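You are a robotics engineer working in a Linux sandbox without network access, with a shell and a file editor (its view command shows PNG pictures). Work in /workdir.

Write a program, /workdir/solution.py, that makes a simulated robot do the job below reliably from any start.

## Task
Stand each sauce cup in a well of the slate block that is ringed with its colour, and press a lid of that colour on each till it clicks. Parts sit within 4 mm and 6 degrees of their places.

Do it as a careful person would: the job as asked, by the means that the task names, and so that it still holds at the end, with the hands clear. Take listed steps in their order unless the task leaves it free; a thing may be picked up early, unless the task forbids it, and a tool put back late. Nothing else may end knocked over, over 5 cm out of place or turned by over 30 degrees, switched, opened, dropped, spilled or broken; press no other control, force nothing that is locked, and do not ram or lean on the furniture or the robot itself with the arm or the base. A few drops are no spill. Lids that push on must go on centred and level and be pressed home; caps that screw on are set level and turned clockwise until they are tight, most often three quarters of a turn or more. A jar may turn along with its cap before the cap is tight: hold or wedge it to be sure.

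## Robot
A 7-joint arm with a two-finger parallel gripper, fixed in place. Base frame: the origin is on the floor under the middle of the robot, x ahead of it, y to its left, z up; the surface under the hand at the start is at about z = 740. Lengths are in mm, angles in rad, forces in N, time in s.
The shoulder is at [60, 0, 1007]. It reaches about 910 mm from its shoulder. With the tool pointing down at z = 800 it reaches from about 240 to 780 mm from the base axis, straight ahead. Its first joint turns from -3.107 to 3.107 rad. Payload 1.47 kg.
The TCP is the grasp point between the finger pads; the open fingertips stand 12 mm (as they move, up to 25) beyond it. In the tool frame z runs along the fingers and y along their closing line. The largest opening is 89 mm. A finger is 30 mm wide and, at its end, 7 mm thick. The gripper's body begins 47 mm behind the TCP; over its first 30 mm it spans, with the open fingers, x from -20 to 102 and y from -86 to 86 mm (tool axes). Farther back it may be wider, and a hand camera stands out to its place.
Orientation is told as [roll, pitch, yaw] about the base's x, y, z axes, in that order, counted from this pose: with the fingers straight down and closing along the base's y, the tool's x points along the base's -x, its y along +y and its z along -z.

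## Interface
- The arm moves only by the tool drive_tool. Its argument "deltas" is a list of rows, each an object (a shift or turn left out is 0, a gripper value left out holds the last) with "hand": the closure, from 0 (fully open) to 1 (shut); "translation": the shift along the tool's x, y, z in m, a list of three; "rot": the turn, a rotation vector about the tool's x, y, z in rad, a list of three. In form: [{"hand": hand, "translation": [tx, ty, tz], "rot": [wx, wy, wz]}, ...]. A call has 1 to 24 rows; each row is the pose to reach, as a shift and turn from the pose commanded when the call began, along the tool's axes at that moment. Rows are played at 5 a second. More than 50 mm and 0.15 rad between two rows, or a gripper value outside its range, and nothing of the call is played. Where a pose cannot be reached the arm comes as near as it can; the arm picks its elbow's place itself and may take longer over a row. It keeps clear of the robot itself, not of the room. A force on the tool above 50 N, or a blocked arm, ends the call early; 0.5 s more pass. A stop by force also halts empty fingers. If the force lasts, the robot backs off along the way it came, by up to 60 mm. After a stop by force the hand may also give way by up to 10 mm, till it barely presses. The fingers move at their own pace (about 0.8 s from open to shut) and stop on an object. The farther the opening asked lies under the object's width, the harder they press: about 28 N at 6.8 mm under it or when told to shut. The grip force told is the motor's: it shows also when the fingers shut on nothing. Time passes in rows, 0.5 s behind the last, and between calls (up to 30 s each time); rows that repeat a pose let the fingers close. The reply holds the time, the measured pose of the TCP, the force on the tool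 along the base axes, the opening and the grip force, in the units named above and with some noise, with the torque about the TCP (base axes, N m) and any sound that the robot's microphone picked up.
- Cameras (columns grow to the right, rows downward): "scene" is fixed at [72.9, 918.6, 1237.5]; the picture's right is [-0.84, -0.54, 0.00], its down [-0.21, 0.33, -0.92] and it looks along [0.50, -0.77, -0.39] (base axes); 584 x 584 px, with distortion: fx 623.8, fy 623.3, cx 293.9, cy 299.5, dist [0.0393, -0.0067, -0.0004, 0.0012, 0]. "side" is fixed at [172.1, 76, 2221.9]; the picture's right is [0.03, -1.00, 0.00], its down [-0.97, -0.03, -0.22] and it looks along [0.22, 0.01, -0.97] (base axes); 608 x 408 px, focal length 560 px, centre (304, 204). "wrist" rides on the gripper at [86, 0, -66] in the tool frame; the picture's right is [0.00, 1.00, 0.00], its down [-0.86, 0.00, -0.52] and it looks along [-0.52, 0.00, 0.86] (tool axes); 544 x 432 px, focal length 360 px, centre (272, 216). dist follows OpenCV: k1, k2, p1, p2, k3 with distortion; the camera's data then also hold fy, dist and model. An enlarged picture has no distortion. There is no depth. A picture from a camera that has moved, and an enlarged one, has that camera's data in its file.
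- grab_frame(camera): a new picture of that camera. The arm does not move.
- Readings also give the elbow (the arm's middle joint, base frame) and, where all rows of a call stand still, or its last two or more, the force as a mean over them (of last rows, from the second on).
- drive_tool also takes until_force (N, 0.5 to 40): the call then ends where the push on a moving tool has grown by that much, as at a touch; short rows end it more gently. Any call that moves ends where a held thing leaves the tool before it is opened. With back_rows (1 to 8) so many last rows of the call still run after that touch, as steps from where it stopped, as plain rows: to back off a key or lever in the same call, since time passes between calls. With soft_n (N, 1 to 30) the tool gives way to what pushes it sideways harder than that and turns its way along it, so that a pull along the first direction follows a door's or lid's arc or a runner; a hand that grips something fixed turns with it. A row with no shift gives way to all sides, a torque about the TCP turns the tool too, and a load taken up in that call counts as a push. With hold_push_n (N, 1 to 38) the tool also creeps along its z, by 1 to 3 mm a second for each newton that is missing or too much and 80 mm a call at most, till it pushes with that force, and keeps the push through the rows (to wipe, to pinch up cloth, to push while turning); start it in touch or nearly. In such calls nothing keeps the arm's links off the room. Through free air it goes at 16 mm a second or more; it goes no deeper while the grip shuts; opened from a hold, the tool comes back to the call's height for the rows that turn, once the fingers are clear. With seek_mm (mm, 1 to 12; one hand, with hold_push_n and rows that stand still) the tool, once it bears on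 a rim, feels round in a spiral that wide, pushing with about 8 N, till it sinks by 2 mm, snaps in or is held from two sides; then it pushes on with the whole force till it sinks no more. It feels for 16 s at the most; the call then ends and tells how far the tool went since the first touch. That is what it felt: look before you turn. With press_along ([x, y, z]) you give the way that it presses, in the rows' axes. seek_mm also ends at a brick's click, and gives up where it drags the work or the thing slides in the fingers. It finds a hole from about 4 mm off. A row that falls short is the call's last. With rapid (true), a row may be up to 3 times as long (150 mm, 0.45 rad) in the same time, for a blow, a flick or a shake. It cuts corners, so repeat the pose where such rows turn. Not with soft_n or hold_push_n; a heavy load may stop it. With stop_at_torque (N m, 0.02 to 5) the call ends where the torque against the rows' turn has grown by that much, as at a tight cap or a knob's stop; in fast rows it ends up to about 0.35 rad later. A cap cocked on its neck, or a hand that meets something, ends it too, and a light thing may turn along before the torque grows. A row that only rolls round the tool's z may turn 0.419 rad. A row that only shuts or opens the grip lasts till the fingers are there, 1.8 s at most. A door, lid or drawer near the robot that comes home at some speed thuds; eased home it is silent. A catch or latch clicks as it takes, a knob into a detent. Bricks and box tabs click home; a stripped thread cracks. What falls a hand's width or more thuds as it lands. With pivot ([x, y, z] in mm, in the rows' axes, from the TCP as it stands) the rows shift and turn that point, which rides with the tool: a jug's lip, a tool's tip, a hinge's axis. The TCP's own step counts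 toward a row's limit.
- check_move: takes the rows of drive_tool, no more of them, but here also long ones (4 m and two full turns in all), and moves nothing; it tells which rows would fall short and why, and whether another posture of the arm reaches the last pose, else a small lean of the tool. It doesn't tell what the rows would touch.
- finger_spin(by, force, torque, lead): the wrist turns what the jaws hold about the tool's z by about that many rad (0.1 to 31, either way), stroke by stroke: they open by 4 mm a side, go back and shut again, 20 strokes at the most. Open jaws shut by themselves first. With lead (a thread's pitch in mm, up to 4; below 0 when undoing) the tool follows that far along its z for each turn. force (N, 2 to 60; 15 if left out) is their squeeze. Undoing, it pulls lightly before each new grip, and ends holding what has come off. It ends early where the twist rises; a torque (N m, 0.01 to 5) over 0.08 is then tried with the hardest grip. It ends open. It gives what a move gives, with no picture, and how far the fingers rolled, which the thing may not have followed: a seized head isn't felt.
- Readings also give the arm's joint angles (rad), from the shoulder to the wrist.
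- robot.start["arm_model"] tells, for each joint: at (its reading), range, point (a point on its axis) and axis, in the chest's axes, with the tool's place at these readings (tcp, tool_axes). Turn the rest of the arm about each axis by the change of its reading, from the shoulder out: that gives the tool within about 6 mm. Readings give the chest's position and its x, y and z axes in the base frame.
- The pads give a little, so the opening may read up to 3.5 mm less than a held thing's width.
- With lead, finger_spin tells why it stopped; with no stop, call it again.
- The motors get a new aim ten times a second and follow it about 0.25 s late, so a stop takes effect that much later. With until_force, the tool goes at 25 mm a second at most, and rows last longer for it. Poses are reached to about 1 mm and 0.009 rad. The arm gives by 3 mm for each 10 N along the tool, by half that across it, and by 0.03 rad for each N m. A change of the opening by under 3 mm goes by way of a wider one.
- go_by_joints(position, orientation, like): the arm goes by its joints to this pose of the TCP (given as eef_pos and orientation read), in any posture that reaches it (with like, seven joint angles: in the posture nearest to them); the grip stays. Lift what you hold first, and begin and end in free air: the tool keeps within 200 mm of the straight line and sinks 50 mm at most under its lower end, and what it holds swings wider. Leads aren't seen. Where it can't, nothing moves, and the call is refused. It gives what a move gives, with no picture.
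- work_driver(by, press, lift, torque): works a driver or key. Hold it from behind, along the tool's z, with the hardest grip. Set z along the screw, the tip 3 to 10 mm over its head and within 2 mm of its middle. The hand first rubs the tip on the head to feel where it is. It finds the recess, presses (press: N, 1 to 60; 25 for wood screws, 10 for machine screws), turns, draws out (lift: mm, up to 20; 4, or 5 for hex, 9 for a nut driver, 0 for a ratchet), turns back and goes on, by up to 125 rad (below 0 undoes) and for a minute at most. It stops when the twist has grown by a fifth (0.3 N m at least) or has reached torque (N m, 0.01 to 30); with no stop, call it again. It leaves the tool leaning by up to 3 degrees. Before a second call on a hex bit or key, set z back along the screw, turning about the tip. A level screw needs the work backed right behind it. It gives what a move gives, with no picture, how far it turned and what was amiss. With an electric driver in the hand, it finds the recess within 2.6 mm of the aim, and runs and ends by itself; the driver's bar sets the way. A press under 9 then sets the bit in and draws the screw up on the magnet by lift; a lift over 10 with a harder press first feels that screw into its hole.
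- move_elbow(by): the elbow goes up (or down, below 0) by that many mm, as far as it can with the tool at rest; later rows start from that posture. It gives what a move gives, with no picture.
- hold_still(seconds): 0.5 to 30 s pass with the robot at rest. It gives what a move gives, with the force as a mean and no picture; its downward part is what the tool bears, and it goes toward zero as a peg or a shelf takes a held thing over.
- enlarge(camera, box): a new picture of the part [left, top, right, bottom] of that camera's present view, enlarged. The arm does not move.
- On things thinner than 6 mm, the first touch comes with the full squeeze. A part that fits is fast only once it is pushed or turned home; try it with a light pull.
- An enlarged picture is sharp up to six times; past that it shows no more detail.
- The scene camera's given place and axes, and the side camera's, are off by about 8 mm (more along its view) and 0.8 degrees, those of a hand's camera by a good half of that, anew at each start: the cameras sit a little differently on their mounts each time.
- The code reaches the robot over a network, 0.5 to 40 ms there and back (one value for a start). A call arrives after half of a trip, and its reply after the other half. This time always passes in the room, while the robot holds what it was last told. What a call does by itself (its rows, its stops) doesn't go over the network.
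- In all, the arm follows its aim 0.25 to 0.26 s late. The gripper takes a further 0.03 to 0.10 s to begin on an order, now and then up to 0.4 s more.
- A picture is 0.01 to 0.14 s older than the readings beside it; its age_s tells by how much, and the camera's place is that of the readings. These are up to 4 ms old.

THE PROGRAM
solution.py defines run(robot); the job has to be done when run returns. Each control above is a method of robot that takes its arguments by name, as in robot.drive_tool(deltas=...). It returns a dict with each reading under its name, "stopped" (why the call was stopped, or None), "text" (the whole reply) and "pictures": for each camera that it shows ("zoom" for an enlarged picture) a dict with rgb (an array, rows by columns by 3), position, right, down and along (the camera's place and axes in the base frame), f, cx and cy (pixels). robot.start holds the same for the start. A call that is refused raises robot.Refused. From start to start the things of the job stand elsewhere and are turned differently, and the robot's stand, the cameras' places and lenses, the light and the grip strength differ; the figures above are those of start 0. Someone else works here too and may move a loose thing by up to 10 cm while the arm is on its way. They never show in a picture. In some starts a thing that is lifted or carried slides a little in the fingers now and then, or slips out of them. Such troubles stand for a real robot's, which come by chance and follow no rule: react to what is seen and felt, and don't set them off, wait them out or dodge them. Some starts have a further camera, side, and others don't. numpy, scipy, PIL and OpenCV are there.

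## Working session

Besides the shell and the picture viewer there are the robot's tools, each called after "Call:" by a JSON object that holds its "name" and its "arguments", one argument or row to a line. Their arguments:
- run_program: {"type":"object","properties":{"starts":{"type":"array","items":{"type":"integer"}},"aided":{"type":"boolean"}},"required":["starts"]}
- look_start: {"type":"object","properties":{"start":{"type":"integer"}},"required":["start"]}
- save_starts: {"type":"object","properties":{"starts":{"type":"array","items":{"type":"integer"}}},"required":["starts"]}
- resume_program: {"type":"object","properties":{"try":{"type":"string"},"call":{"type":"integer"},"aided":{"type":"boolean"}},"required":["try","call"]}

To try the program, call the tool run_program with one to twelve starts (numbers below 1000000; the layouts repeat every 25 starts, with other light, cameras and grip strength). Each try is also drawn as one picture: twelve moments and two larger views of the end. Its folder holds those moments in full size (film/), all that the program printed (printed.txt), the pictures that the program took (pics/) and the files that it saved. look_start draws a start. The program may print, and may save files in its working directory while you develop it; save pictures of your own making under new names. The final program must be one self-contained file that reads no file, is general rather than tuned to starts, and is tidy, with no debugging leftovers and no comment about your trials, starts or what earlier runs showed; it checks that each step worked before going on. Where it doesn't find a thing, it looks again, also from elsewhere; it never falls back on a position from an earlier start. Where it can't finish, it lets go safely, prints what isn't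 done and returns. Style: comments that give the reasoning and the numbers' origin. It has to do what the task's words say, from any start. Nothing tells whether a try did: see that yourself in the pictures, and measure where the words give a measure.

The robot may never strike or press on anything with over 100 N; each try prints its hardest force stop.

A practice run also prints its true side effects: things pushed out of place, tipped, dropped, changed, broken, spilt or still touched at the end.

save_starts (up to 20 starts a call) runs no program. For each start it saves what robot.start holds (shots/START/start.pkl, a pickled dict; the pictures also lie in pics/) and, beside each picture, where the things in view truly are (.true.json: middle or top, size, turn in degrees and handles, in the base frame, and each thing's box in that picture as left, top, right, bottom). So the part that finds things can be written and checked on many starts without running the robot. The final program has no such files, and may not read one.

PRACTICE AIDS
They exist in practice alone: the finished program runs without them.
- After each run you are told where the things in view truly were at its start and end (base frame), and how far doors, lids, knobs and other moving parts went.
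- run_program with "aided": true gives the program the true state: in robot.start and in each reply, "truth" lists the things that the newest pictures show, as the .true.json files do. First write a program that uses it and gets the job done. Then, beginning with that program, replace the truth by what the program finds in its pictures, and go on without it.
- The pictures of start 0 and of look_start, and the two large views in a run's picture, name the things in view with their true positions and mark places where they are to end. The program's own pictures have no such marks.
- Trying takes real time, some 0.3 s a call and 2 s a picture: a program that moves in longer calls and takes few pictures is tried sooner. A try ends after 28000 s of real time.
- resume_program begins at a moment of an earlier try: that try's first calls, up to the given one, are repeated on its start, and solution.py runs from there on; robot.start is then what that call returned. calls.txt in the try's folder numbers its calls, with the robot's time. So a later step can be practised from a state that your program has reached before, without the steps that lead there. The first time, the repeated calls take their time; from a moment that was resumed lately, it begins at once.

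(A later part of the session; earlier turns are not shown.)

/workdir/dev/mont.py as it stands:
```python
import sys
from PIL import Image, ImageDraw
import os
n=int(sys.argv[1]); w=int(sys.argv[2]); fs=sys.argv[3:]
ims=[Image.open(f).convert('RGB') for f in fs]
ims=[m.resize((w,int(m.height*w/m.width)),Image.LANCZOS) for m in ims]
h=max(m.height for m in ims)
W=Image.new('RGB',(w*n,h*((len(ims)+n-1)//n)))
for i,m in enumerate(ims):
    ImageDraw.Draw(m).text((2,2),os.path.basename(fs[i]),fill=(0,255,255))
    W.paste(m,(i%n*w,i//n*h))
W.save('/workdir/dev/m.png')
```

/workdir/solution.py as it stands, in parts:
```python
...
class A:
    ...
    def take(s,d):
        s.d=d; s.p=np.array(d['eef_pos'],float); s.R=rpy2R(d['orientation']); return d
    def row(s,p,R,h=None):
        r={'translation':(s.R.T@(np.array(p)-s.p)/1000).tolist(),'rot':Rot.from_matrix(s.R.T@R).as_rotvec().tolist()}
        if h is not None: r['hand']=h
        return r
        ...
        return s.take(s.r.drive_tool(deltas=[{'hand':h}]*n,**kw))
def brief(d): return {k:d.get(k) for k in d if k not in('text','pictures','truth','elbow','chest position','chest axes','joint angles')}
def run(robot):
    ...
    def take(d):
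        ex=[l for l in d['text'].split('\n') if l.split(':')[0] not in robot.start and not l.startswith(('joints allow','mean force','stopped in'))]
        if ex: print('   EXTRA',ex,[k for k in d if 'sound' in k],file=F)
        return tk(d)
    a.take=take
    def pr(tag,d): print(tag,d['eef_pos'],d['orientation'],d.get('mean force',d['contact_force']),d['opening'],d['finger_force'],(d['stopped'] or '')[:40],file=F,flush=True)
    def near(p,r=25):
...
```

View /workdir/dev/m.png

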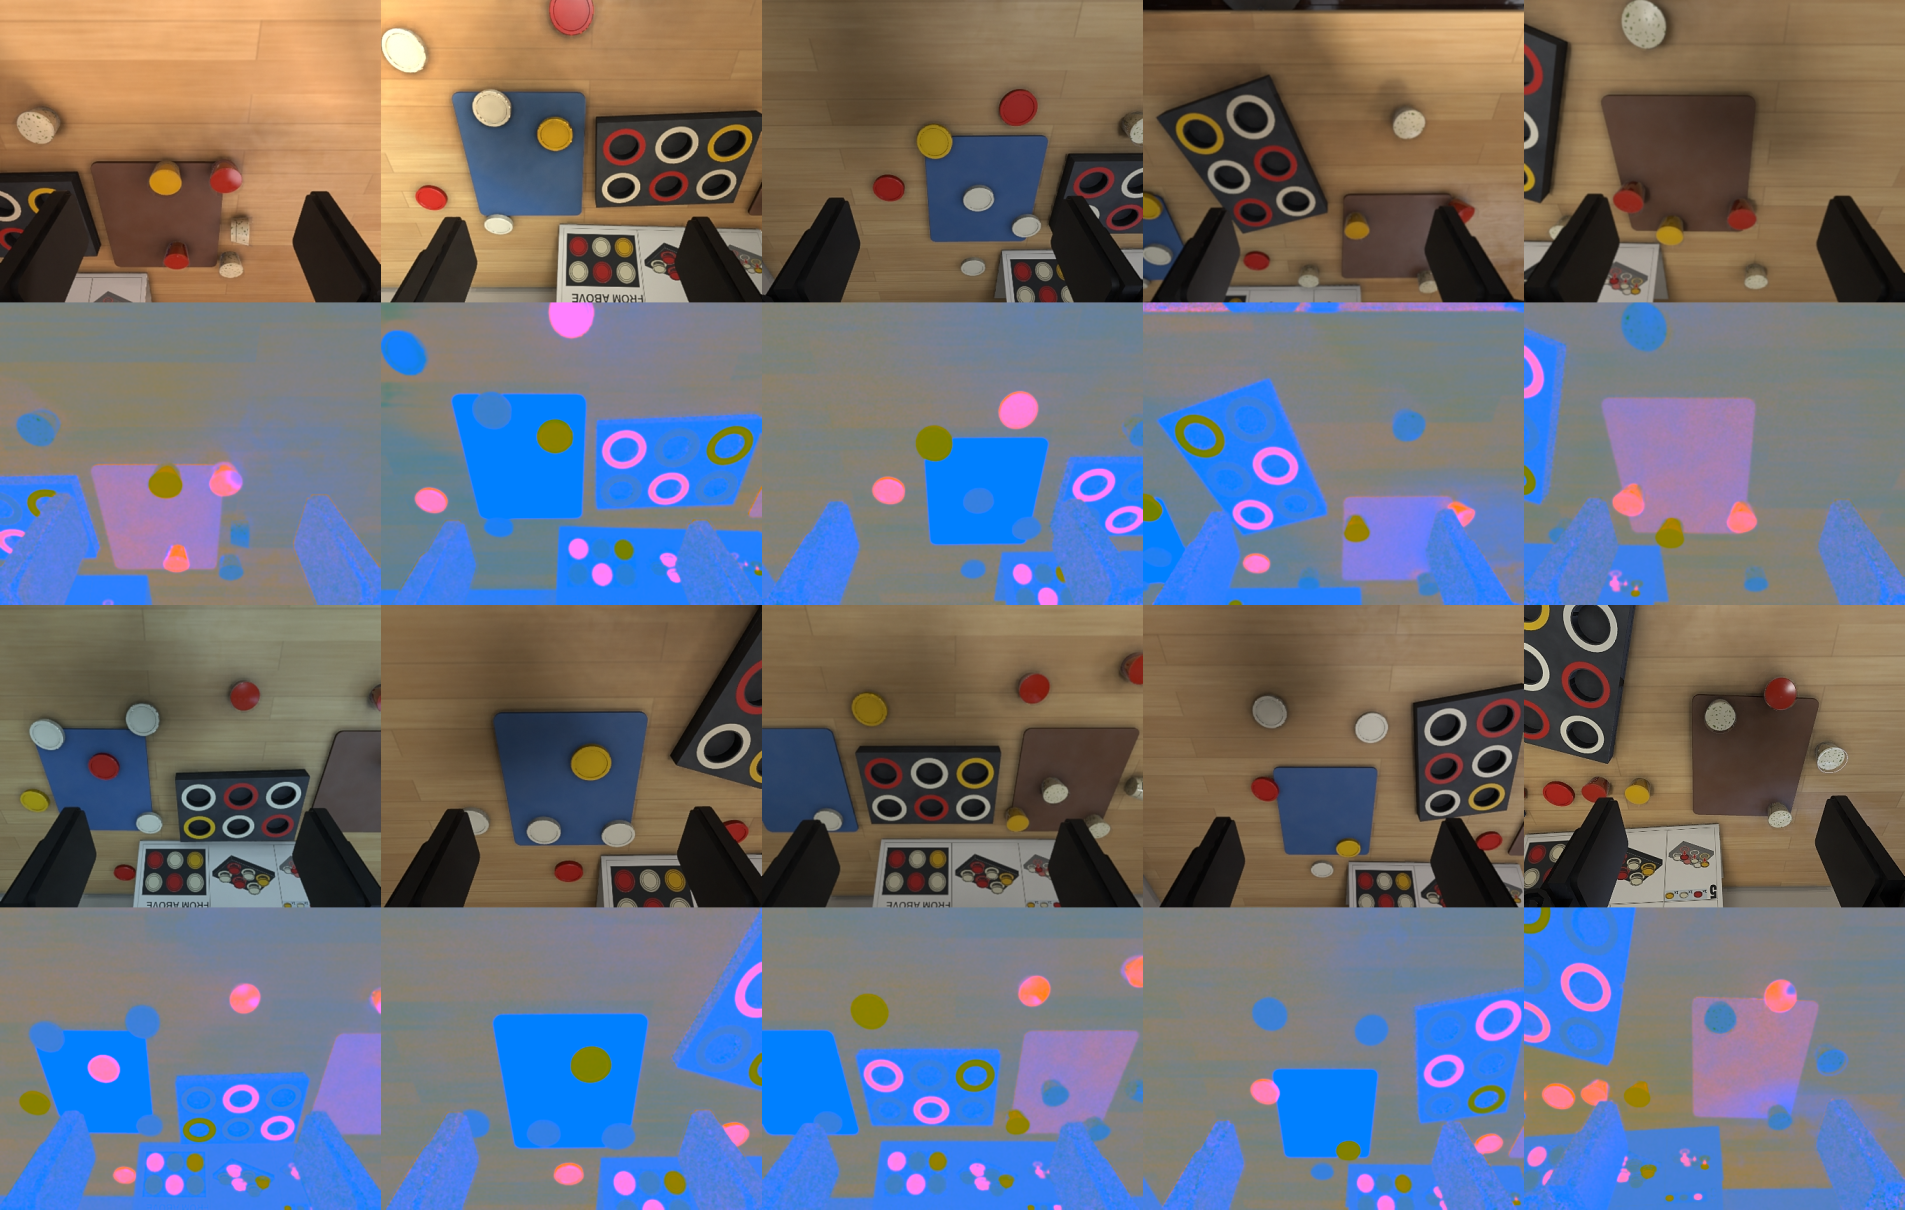

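```bash
cd /workdir; mkdir -p src; cat > src/p1_geom.py <<'E'
"""Stand six sauce cups in the ringed wells of a slate block and snap their lids on.

The hand camera does all the looking. It is first calibrated on the block's rings. Each
part is then measured from close by, gripped in a pose that is in reach and clear of its
neighbours, measured again in the fingers, and set down by touch. Every step is checked by
sight, touch or sound, and one that failed is done again from a fresh look.

Lengths are in mm, angles in rad and forces in N, in the robot's base frame.
"""
from collections import namedtuple
from itertools import product

import cv2
import numpy as np
from scipy.ndimage import gaussian_filter1d
from scipy.optimize import least_squares
from scipy.spatial.transform import Rotation

# Sizes of the things, as measured with the calibrated camera, the jaws and by touch.
BLOCK_SIZE = (250.0, 170.0, 28.0)
WELL_PITCH = 82.0
WELL_DEPTH = 16.0
RING_RADII = (24.0, 33.0)
RING_HEIGHT = 28.6              # the rings stand a little proud of the slate
BOARD_SIZE = (250.0, 200.0, 8.0)
LEAFLET_SIZE = (193.0, 420.0, 265.0)    # depth of its foot, width, height
LEAFLET_SLOPE = 134.0           # how far the sheet's top lies behind its lower edge
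RADIUS = {"cup": 24.5, "lid": 28.0}
HEIGHT = {"cup": 36.0, "lid": 9.5}
LID_OVERLAP = 6.0               # a lid that is home reaches this far under the cup's rim

# From the robot's description.
TABLE_GUESS = 740.0             # refined by the calibration
FULL_OPENING = 89.0
PAD_HALF_WIDTH = 15.0
TOOL_DOWN = np.diag([-1.0, 1.0, -1.0])
ROWS_PER_CALL = 24
ROW_SHIFT, ROW_TURN = 42.0, 0.13        # a little under the limits, 50 mm and 0.15 rad

UP = np.array([0.0, 0.0, 1.0])


class Stuck(Exception):
    """A step cannot be done as things are; the message tells why."""


# --------------------------------------------------------------------------- geometry

def unit(v):
    v = np.asarray(v, float)
    return v / np.maximum(np.linalg.norm(v, axis=-1, keepdims=True), 1e-12)


def length(v):
    return float(np.linalg.norm(v))


def wrap(angle):
    return (angle + np.pi) % (2 * np.pi) - np.pi


def angle_between(a, b):
    return float(np.arccos(np.clip(unit(a) @ unit(b), -1, 1)))


def turn(rotvec):
    return Rotation.from_rotvec(rotvec).as_matrix()


def turn_between(a, b):
    """The rotation vector, in a's axes, that takes the axes a to the axes b."""
    return Rotation.from_matrix(a.T @ b).as_rotvec()


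def swing(a, b):
    """The rotation vector of the shortest turn from direction a to direction b."""
    axis = np.cross(a, b)
    if length(axis) < 1e-9:
        axis = np.cross(a, np.eye(3)[np.argmin(np.abs(a))])
    return unit(axis) * angle_between(a, b)


def circle(radius, height, count):
    angles = np.linspace(0, 2 * np.pi, count, endpoint=False)
    return np.c_[radius * np.cos(angles), radius * np.sin(angles), np.full(count, height)]


class Pose(namedtuple("Pose", "pos rot")):
    """A place and three axes (the columns of rot)."""

    def outer(self, points):
        return np.asarray(points) @ self.rot.T + self.pos

    def inner(self, points):
        return (np.asarray(points) - self.pos) @ self.rot

    def then(self, other):
        return Pose(self.outer(other.pos), self.rot @ other.rot)

    def inverse(self):
        return Pose(-self.pos @ self.rot, self.rot.T)

    def shifted(self, by):
        return Pose(self.pos + by, self.rot)

    @property
    def axis(self):
        return self.rot[:, 2]


def level_pose(x, y, z, yaw=0.0):
    return Pose(np.array([x, y, z], float), turn(UP * yaw))


class Box(namedtuple("Box", "pose low high")):
    """An obstacle that spans low..high in the axes of its pose."""

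    def distance(self, points):
        local = self.pose.inner(points)
        return _outside_by(np.maximum(np.subtract(self.low, local), local - self.high))


class Drum(namedtuple("Drum", "pose radius height")):
    """A cylindrical obstacle that stands on its pose."""

    def distance(self, points):
        x, y, z = self.pose.inner(points).T
        return _outside_by(np.c_[np.hypot(x, y) - self.radius, np.maximum(-z, z - self.height)])


def _outside_by(excess):
    """Signed distance from a solid, given how far each point exceeds each of its bounds."""
    return np.linalg.norm(np.maximum(excess, 0), axis=1) + np.minimum(excess.max(axis=1), 0)


def slab(pose, size):
    return Box(pose, (-size[0] / 2, -size[1] / 2, -10.0), (size[0] / 2, size[1] / 2, size[2]))


def clearance(points, obstacles):
    return min((float(o.distance(points).min()) for o in obstacles), default=np.inf)


def tip_length(opening):
    """How far the fingertips stand beyond the TCP.

    The fingers ride on 55 mm links, which gives the described 12 mm when they are open and
    25 mm at most, at an opening of 18 mm.
    """
    return np.sqrt(55.0 ** 2 - (opening / 2 - 9.0) ** 2) - 29.9


def finger_boxes(opening):
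    """Fingertips, fingers and links as (low, high) corners in the tool frame."""
    gap, tip = opening / 2, tip_length(opening)
    boxes = []
    # Half width, inner and outer face from the pad, and extent behind the tip, from pictures.
    for half, inner, outer, front, back in ((15, 0, 7, 0, 12), (15, 0, 14, 12, 36),
                                            (15, 0, 26, 36, 58), (12, 10, 44, 62, 100)):
        boxes.append(((-half, gap + inner, tip - back), (half, gap + outer, tip - front)))
        boxes.append(((-half, -gap - outer, tip - back), (half, -gap - inner, tip - front)))
    return boxes


# The gripper's body in two steps, the box on its back, the wrist, the camera and its stalk.
BODY_BOXES = (((-26, -51, -80), (26, 51, -47)), ((-36, -51, -150), (36, 51, -80)),
              ((-56, -25, -125), (-33, 25, -79)), ((-42, -50, -290), (42, 50, -150)),
              ((72, -15, -92), (104, 15, -52)), ((36, -6, -125), (72, 6, -80)))


def box_skin(low, high, spacing):
    """Points on the faces of a box."""
    ticks = [np.linspace(a, b, int(np.ceil((b - a) / spacing)) + 1) for a, b in zip(low, high)]
    grid = np.stack(np.meshgrid(*ticks), axis=-1).reshape(-1, 3)
    return grid[((grid == low) | (grid == high)).any(axis=1)]


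def hand_points(opening):
    """Points on the hand's surface, closer together on the fingers, which work near things."""
    return np.vstack([box_skin(*box, 10) for box in finger_boxes(opening)[:4]]
                     + [box_skin(*box, 16) for box in finger_boxes(opening)[4:]]
                     + [box_skin(*box, 26) for box in BODY_BOXES])


# --------------------------------------------------------------------------- the arm

class Arm:
    """Moves the tool through poses of the base frame and keeps the newest readings."""

    def __init__(self, robot):
        self.robot = robot
        self.sounds = []
        self._read(robot.start)
        model = robot.start["arm_model"]
        point = np.array(model["point"])
        self.shoulder = point[1] + robot.start["chest position"]
        self.span = length(point[3] - point[1]) + length(point[4] - point[3])
        self.wrist_offset = length(np.cross(point[6] - point[4], model["axis"][6]))
        self.hand_length = abs((model["tcp"] - point[4]) @ model["axis"][6])

    def _read(self, reply):
        rot = Rotation.from_euler("xyz", reply["orientation"]).as_matrix() @ TOOL_DOWN
        self.pose = Pose(np.array(reply["eef_pos"], float), rot)
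        self.opening = reply["opening"]
        self.force = np.array(reply.get("mean force", reply["contact_force"]))
        self.last_joint = reply["joint angles"][6]
        self.stopped = reply["stopped"]
        if "heard" in reply:
            self.sounds.append(str(reply["heard"]))

    def slack(self, pose):
        """How much of the arm's span from shoulder to wrist is left over at this pose."""
        x, y, z = pose.inner(self.shoulder)
        return self.span - np.hypot(z + self.hand_length, np.hypot(x, y) - self.wrist_offset)

    def bearing(self, pos):
        return np.arctan2(pos[1] - self.shoulder[1], pos[0] - self.shoulder[0])

    def lean_and_twist(self, pose):
        """Splits the tool's turn into a lean from the vertical and a twist about its axis.

        With no twist the camera points away from the robot and the last joint is in the
        middle of its range; that joint reads about minus the twist.
        """
        lean = swing(-UP, pose.axis)
        level = turn(-lean) @ pose.rot
        return lean, wrap(np.arctan2(level[1, 0], level[0, 0]) - self.bearing(pose.pos))

    def compose(self, pos, lean, twist):
        yaw = twist + self.bearing(pos) + np.pi
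        return Pose(np.asarray(pos, float), turn(lean) @ turn(UP * yaw) @ TOOL_DOWN)

    def path(self, goals, shift=ROW_SHIFT):
        """Poses, one for each row, along straight lines through the goals.

        The twist is blended, not the shortest turn taken, so that the last joint never has
        to pass its end stop.
        """
        pos = self.pose.pos
        lean, twist = self.lean_and_twist(self.pose)
        twist = wrap(twist + self.last_joint) - self.last_joint
        poses = [self.pose]
        for goal in goals:
            goal_lean, goal_twist = self.lean_and_twist(goal)
            count = max(1, int(np.ceil(length(goal.pos - pos) / shift)))
            while True:
                leg = [self.compose(pos + (goal.pos - pos) * t, lean + (goal_lean - lean) * t,
                                    twist + (goal_twist - twist) * t)
                       for t in np.arange(1, count + 1) / count]
                worst = max(length(turn_between(a.rot, b.rot))
                            for a, b in zip(poses[-1:] + leg, leg))
                if worst <= ROW_TURN:
                    break
                count = int(np.ceil(count * worst / ROW_TURN))
            poses += leg
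            pos, lean, twist = goal.pos, goal_lean, goal_twist
        return poses[1:]

    def _rows(self, poses, opening=None):
        """Rows count from the measured pose, so each call also takes out the last one's error."""
        grip = {} if opening is None else {"hand": float(1 - opening / FULL_OPENING)}
        return [{"translation": (self.pose.inner(p.pos) / 1000).tolist(),
                 "rot": turn_between(self.pose.rot, p.rot).tolist(), **grip} for p in poses]

    def play(self, poses, opening=None, **options):
        """Plays the poses; tells whether they ran to their end."""
        for first in range(0, len(poses), ROWS_PER_CALL):
            rows = self._rows(poses[first:first + ROWS_PER_CALL], opening)
            try:
                self._read(self.robot.drive_tool(deltas=rows, **options))
            except self.robot.Refused as refusal:
                raise Stuck(f"a move was refused: {refusal}") from refusal
            if self.stopped:
                return False
        return True

    def move(self, *goals, shift=ROW_SHIFT, **options):
        return self.play(self.path(goals, shift), **options)

    def grip(self, opening):
        self.play([self.pose], opening)

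    def can_reach(self, goals):
        """Asks the robot whether it would get through the goals from where it is."""
        poses = self.path(goals)
        stride = int(np.ceil(len(poses) / ROWS_PER_CALL))
        try:
            reply = self.robot.check_move(deltas=self._rows(poses[::-stride][::-1]))
        except self.robot.Refused:
            return False
        return "fall short" not in reply["text"]

E
cat src/p1_geom.py - > solution.py <<'E'
import pickle
def run(robot):
    arm=Arm(robot); log=[]; T={}
    F=open('log.txt','w')
    w=robot.start['pictures']['wrist']
    mount=Pose(np.array([86.6,0,-66.85]),np.array([[0,1,0],[-.8558,0,-.5173],[-.5173,0,.8558]]).T)
    def shot(tag,box=None):
        d=robot.grab_frame(camera='wrist') if box is None else robot.enlarge(camera='wrist',box=box)
        p=dict(list(d['pictures'].values())[0]); p['rgb']=cv2.imencode('.png',p['rgb'])[1]
        for t in d['truth']: T[(t['name'],tuple(t['centre']))]=t
        log.append((tag,p,tuple(arm.pose),arm.opening))
    rd=arm._read
    def _read(r): rd(r); arm.j=r['joint angles']; arm.e=r['elbow']
    arm._read=_read
    def go(*g):
        ok=arm.move(*g); print(g[-1].pos.round(),(arm.pose.pos-g[-1].pos).round(1),np.round(arm.lean_and_twist(g[-1])[1],2),arm.j,arm.e,arm.stopped,file=F,flush=True)
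    bs=np.radians([50,25,0,-25,-50])
    if arm.pose.pos[1]<0: bs=bs[::-1]
    for b in bs:
        out=np.array([np.cos(b),np.sin(b),0])
        go(arm.compose(np.array([60,0,1130])+460*out,np.cross(out,UP)*np.radians(40),0)); shot('survey')
    B=np.array([t for t in T.values() if 'block' in t['name']][0]['centre'])+[0,0,14]
    lf=[t for t in T.values() if 'leaflet' in t['name']]
    lp=level_pose(*lf[0]['centre'][:2],740,np.radians(lf[0]['yaw']+90)) if lf else level_pose(860,50,740)
    hw=210 if lf else 340
    lp=lp.then(level_pose(-96,0,0)); sheet=Box(lp.then(Pose(np.zeros(3),turn([0,np.arctan2(134,265),0]))),(0,-hw,0),(25,hw,297))
    obs=[sheet,slab(level_pose(600,0,740),(3000,3000,50))]
    HP=hand_points(89)
    def vantage(target,dist,prev,tw=None):
        c=[]
        for pol,az,roll in product((.15,.35,.55),np.arange(12)*np.pi/6,np.arange(12)*np.pi/6):
            al=-np.array([np.sin(pol)*np.cos(az),np.sin(pol)*np.sin(az),np.cos(pol)])
            if any(angle_between(al,q)<.5 for q in prev): continue
            cam=Pose(target-al*dist,turn(swing(-UP,al))@turn(UP*roll)@TOOL_DOWN); g=cam.then(mount.inverse())
            le,t=arm.lean_and_twist(g)
            if abs(t)>2.1 or arm.slack(g)<8 or length(le)>.9: continue
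            c.append((length(le)+(length(turn_between(arm.pose.rot,g.rot)) if tw is None else 3*abs(t-tw)),g,al))
        c.sort(key=lambda x:x[0])
        for _,g,al in c:
            if clearance(g.outer(HP),obs)>20 and clearance(target-al*np.linspace(20,dist,12)[:,None],[sheet])>25:
                for pull in (0,80,160,240,320):
                    gs=[g] if not pull else [arm.pose.shifted([-min(pull,max(arm.pose.pos[0]-450,0)),0,0]),g.shifted([-min(pull,max(g.pos[0]-450,0)),0,0]),g]
                    P=arm.path(gs,20)
                    if all(clearance(p.outer(HP),obs)>12 and arm.slack(p)>3 for p in P): go(*gs); return al
    prev=[]
    for tw,dist in((-1.8,300),(-.6,250),(.6,330),(1.8,270)):
        prev=[vantage(B,dist,prev,tw)]; shot('cal')
    parts=sorted([t for t in T.values() if t['name'].endswith(('sauce cup','cup lid'))],key=lambda t:t['centre'][1])
    for t in parts:
        prev=[]
        for k in range(2):
            al=vantage(np.array(t['centre']),200,prev)
            if al is None: print('no view',t,file=F); break
            prev.append(al); shot((t['name'],tuple(t['centre'])),None if k==0 else [136,108,408,324])
    pickle.dump((log,list(T.values())),open('data.pkl','wb'))
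E
```

```text
(no output)
```

Call:
{"name": "run_program", "arguments": {
  "starts": [1,12],
  "aided": true
}}

```text
start 1: the program ran to its end; ended at 72 s after 66 calls; force stops 0; side effects: none; picture: runs/012_start1/film.png
truly, at the start (base frame, mm): slate sauce block middle [592.0, -25.0, 754.0], turned -88.0 degrees; tartar sauce cup middle [712.0, 345.0, 758.0], turned -76.0 degrees; hot sauce cup middle [495.0, 318.0, 766.0], turned -35.0 degrees; tartar sauce cup middle [418.0, 75.0, 758.0], turned -112.0 degrees; mustard sauce cup middle [498.0, 234.0, 766.0], turned 55.0 degrees; tartar sauce cup middle [614.0, 355.0, 761.0], turned -35.0 degrees; hot sauce cup middle [675.0, 244.0, 766.0], turned -29.0 degrees; cream cup lid middle [698.0, -320.0, 753.0], turned 130.0 degrees; red cup lid middle [643.0, -415.0, 752.0], turned -157.0 degrees; cream cup lid middle [697.0, -227.0, 753.0], turned 120.0 degrees; yellow cup lid middle [569.0, -305.0, 753.0], turned 107.0 degrees; cream cup lid middle [420.0, -155.0, 745.0], turned 58.0 degrees; red cup lid middle [490.0, -425.0, 749.0], turned -27.0 degrees; brown cup board middle [610.0, 220.0, 744.0], turned -90.0 degrees
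truly, at the end (base frame, mm): slate sauce block middle [592.0, -25.0, 754.0], turned -88.0 degrees; tartar sauce cup middle [712.0, 345.0, 758.0], turned -76.0 degrees; hot sauce cup middle [495.0, 318.0, 766.0], turned -35.0 degrees; tartar sauce cup middle [418.0, 75.0, 758.0], turned -112.0 degrees; mustard sauce cup middle [498.0, 234.0, 766.0], turned 55.0 degrees; tartar sauce cup middle [614.0, 355.0, 761.0], turned -35.0 degrees; hot sauce cup middle [675.0, 244.0, 766.0], turned -29.0 degrees; cream cup lid middle [698.0, -320.0, 753.0], turned 130.0 degrees; red cup lid middle [643.0, -415.0, 752.0], turned -157.0 degrees; cream cup lid middle [697.0, -227.0, 753.0], turned 120.0 degrees; yellow cup lid middle [569.0, -305.0, 753.0], turned 107.0 degrees; cream cup lid middle [420.0, -155.0, 745.0], turned 58.0 degrees; red cup lid middle [490.0, -425.0, 749.0], turned -27.0 degrees; brown cup board middle [610.0, 220.0, 744.0], turned -90.0 degrees; sauce cup leaflet middle [857.0, -30.0, 873.0], turned -90.0 degrees

start 12: the program ran to its end; ended at 71 s after 62 calls; force stops 0; side effects: none; picture: runs/012_start12/film.png
truly, at the start (base frame, mm): slate sauce block middle [657.0, 163.0, 754.0], turned 92.0 degrees; tartar sauce cup middle [665.0, 534.0, 763.0], turned -44.0 degrees; hot sauce cup middle [421.0, 374.0, 758.0], turned 139.0 degrees; tartar sauce cup middle [544.0, 441.0, 766.0], turned -99.0 degrees; mustard sauce cup middle [405.0, 472.0, 758.0], turned -62.0 degrees; tartar sauce cup middle [553.0, 519.0, 766.0], turned 141.0 degrees; hot sauce cup middle [417.0, 147.0, 758.0], turned -40.0 degrees; cream cup lid middle [463.0, -17.0, 749.0], turned -94.0 degrees; red cup lid middle [556.0, -99.0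, 753.0], turned -87.0 degrees; cream cup lid middle [491.0, -186.0, 753.0], turned -52.0 degrees; yellow cup lid middle [648.0, -262.0, 745.0], turned -36.0 degrees; cream cup lid middle [703.0, -26.0, 753.0], turned 9.0 degrees; red cup lid middle [890.0, -106.0, 745.0], turned -177.0 degrees; blue lid board middle [607.0, -118.0, 744.0], turned -91.0 degrees
truly, at the end (base frame, mm): slate sauce block middle [657.0, 163.0, 754.0], turned 92.0 degrees; tartar sauce cup middle [665.0, 534.0, 763.0], turned -44.0 degrees; hot sauce cup middle [421.0, 374.0, 758.0], turned 139.0 degrees; tartar sauce cup middle [544.0, 441.0, 766.0], turned -99.0 degrees; mustard sauce cup middle [405.0, 472.0, 758.0], turned -62.0 degrees; tartar sauce cup middle [553.0, 519.0, 766.0], turned 141.0 degrees; hot sauce cup middle [417.0, 147.0, 758.0], turned -40.0 degrees; cream cup lid middle [463.0, -17.0, 749.0], turned -94.0 degrees; red cup lid middle [556.0, -99.0, 753.0], turned -87.0 degrees; cream cup lid middle [491.0, -186.0, 753.0], turned -52.0 degrees; yellow cup lid middle [648.0, -262.0, 745.0], turned -36.0 degrees; cream cup lid middle [703.0, -26.0, 753.0], turned 9.0 degrees; red cup lid middle [890.0, -106.0, 745.0], turned -177.0 degrees; brown cup board middle [610.0, 420.0, 744.0], turned -90.0 degrees; sauce cup leaflet middle [865.0, 155.0, 873.0], turned -90.0 degrees
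```

```bash
cd /workdir; ls runs; cat runs/013*/log.txt | tr -d "',"; ls -la runs/013*/data.pkl
```

```text
003_start0
004_start0
005_start19
006_start19
007_start19
008_start19
009_start19
010_start19
011_start19
012_start1
012_start12cat: 'runs/013*/log.txt': No such file or directory
ls: cannot access 'runs/013*/data.pkl': No such file or directory
```

```bash
cd /workdir; cp solution.py dev/collect.py; cat runs/012_start12/log.txt | tr -d "'," | awk 'NR%2==1' | tr -s ' '; ls -la runs/012*/data.pkl; python3 dev/mont.py 5 380 $(ls runs/012_start12/pics/*.png | tail -n +4 | head -20)
```

```text
[ 356. 352. 1130.] [-0.4 0.7 0.4] -0.0 [0.702 -0.552 0.147 2.377 0.15 0.618 -0.106] [-25.6 -65.7 1284.6] None
[ 520. 0. 1130.] [ 1.5 -2.4 -3.9] 0.0 [0.143 -0.545 -0.129 2.382 -0.119 0.607 0.084] [-46.3 -23.1 1284.2] None
[ 356. -352. 1130.] [-1.1 -1.9 -0.2] 0.0 [-0.428 -0.588 -0.375 2.367 -0.401 0.654 0.286] [-60.6 33.9 1279.6] None
[668. 209. 914.] [ 0.1 -0.8 -1. ] -0.77 [0.166 0.728 0.496 1.274 -0.799 1.374 1.239] [284.2 62.0 1194.0] None
[655. 116. 934.] [-0.8 2.1 -0. ] 1.94 [-0.668 0.883 1.058 1.367 -0.183 1.302 -1.88] [277.8 -114.9 1172.5] None
[ 663. -253. 849.] [1. 1. 3.2] 0.92 [-0.698 0.806 0.463 1.274 -0.363 1.147 -0.731] [262.9 -137.4 1172.9] None
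[ 500. -214. 854.] [-0.7 -0.9 -0.6] 0.38 [-1.065 0.297 0.541 2.066 0.136 0.89 -0.555] [144.4 -97.2 1275.7] None
[ 565. -127. 854.] [ 0.2 -0.6 -0.7] 0.17 [-0.911 0.386 0.614 1.986 0.07 0.853 -0.297] [175.8 -101.1 1261.6] None
[718. -17. 857.] [ 0.4 -1.5 0.5] 0.55 [-0.353 0.831 0.515 1.234 -0.412 1.18 -0.347] [302.7 -61.6 1172.7] None
[443. 5. 850.] [-0.4 -1.3 1.4] 1.11 [-0.627 -0.297 0.724 2.749 0.288 0.37 -1.276] [39.4 59.1 1297.8] None
[432. 156. 862.] [ 0.5 0.1 -0.2] 0.13 [-0.756 -0.133 1.147 2.428 0.169 0.784 -0.255] [82.7 45.3 1301.0] None
[430. 346. 859.] [ 0.4 0.8 -0.9] -0.83 [-0.276 0.272 0.993 2.276 -0.155 0.496 0.873] [172.4 10.7 1284.0] None
[559. 450. 870.] [-0.7 -3.6 -3.4] -0.21 [0.337 0.939 0.714 1.105 -0.578 1.302 0.468] [291.7 117.5 1150.4] None
[414. 444. 859.] [3.1 0.2 1.1] -0.97 [0.063 0.463 0.848 2.032 -0.415 0.583 1.211] [220.8 46.6 1254.0] None
[550. 517. 872.] [-0.9 -0.9 -0.1] -0.29 [0.419 0.929 0.703 1.161 -0.696 1.086 0.618] [282.0 134.9 1150.5] None
[618. 547. 857.] [-1.4 -1.6 3.3] 0.4 [0.59 1.082 0.581 0.934 -1.058 1.019 0.122] [276.2 177.8 1106.1] None
-rw-r--r-- 1 agent agent 8453525 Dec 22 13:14 runs/012_start1/data.pkl
-rw-r--r-- 1 agent agent 8003865 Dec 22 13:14 runs/012_start12/data.pkl
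```

View /workdir/dev/m.png

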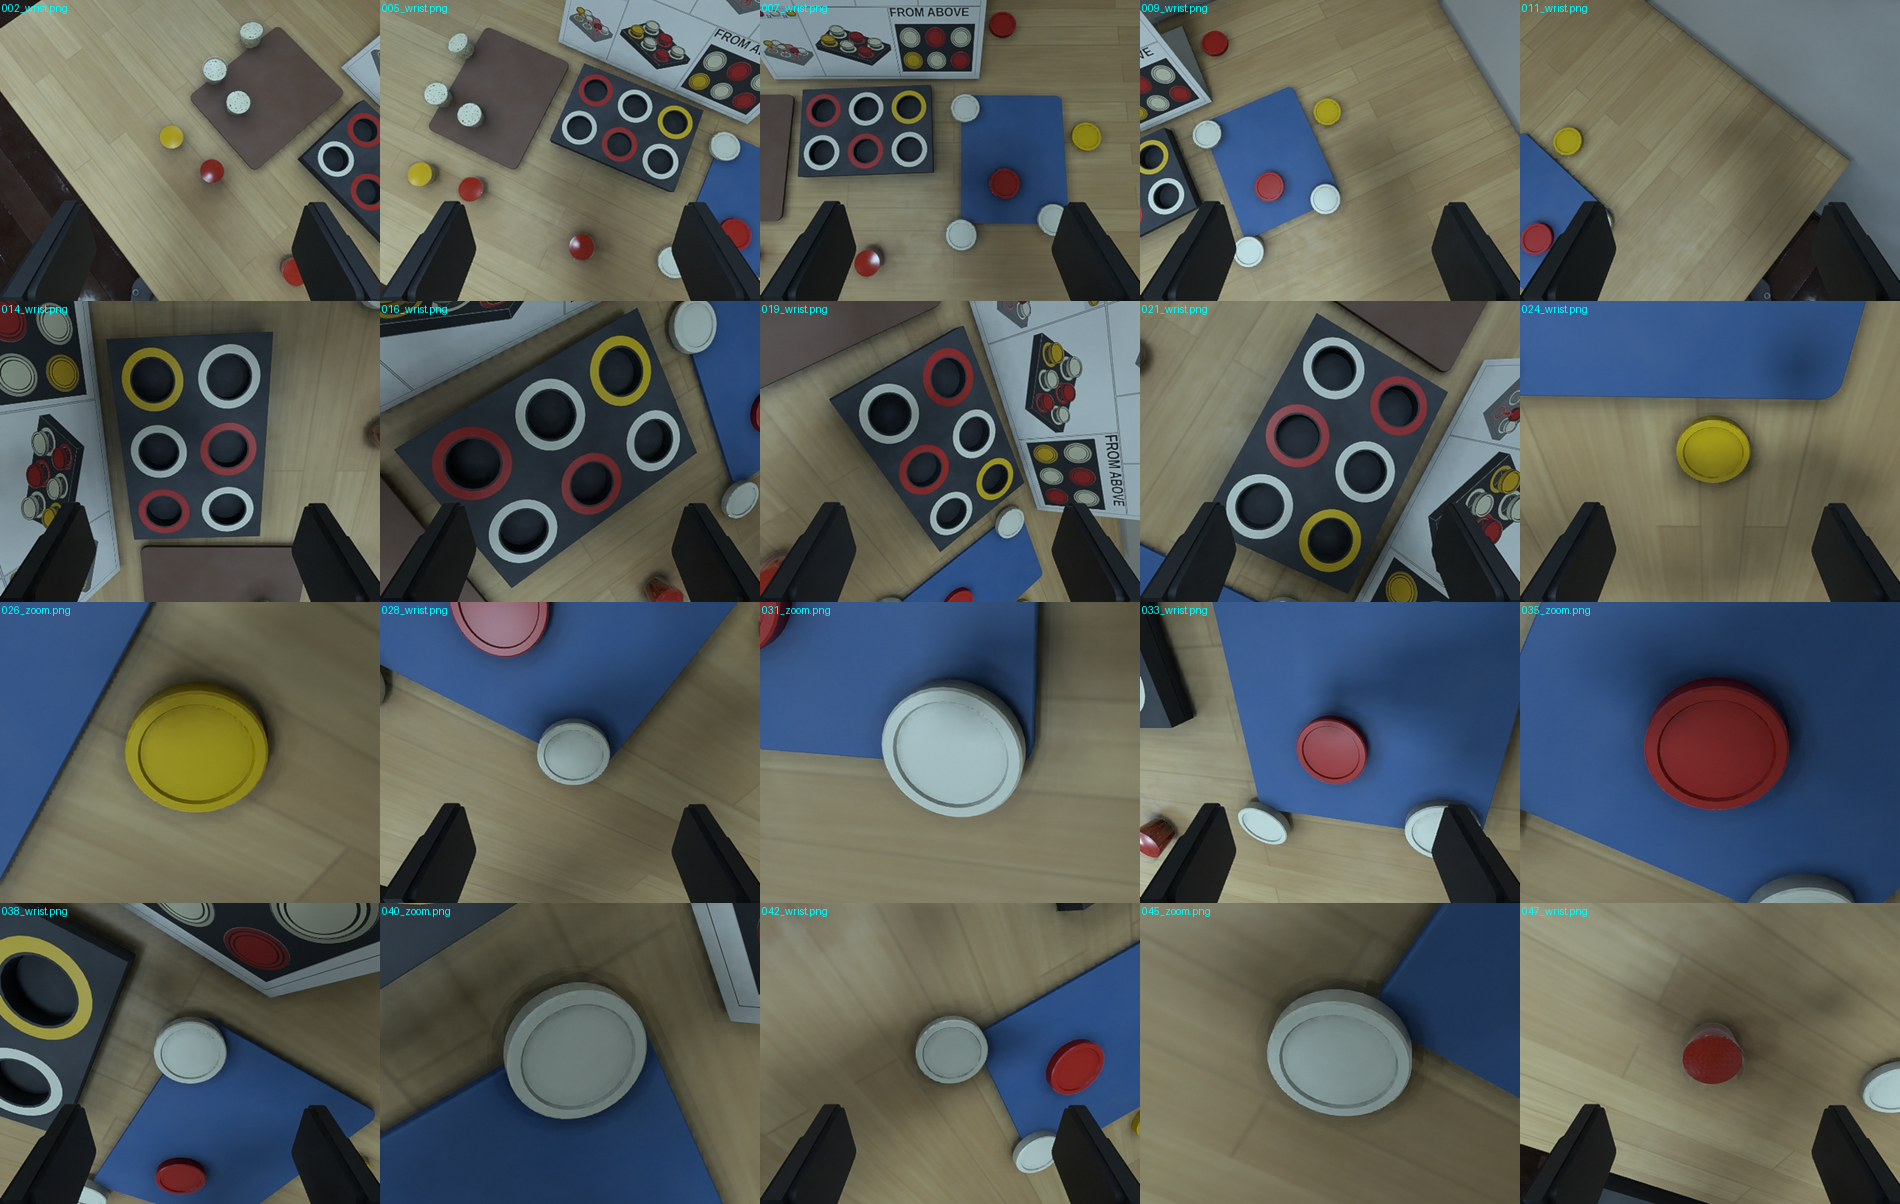

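```bash
cd /workdir; grep -c 'no view' runs/012*/log.txt; sed -i 's/\[50,25,0,-25,-50\]/[42,21,0,-21,-42]/; s/+460\*out,np.cross(out,UP)\*np.radians(40)/+490*out,np.cross(out,UP)*np.radians(42)/; s/for pol,az,roll in product((.15,.35,.55),np.arange(12)\*np.pi\/6,np.arange(12)\*np.pi\/6):/for pol,az,roll,dd in product((.15,.35,.55,.8),np.arange(12)*np.pi\/6,np.arange(12)*np.pi\/6,(0,60)):/; s/cam=Pose(target-al\*dist,/cam=Pose(target-al*(dist+dd),/; s/length(le)>.9/length(le)>1.3/; s/c.append((length(le)+/c.append((length(le)+dd\/60+(pol>.6)+/' solution.py; cp solution.py dev/collect.py
```

```text
runs/012_start1/log.txt:0
runs/012_start12/log.txt:1
```

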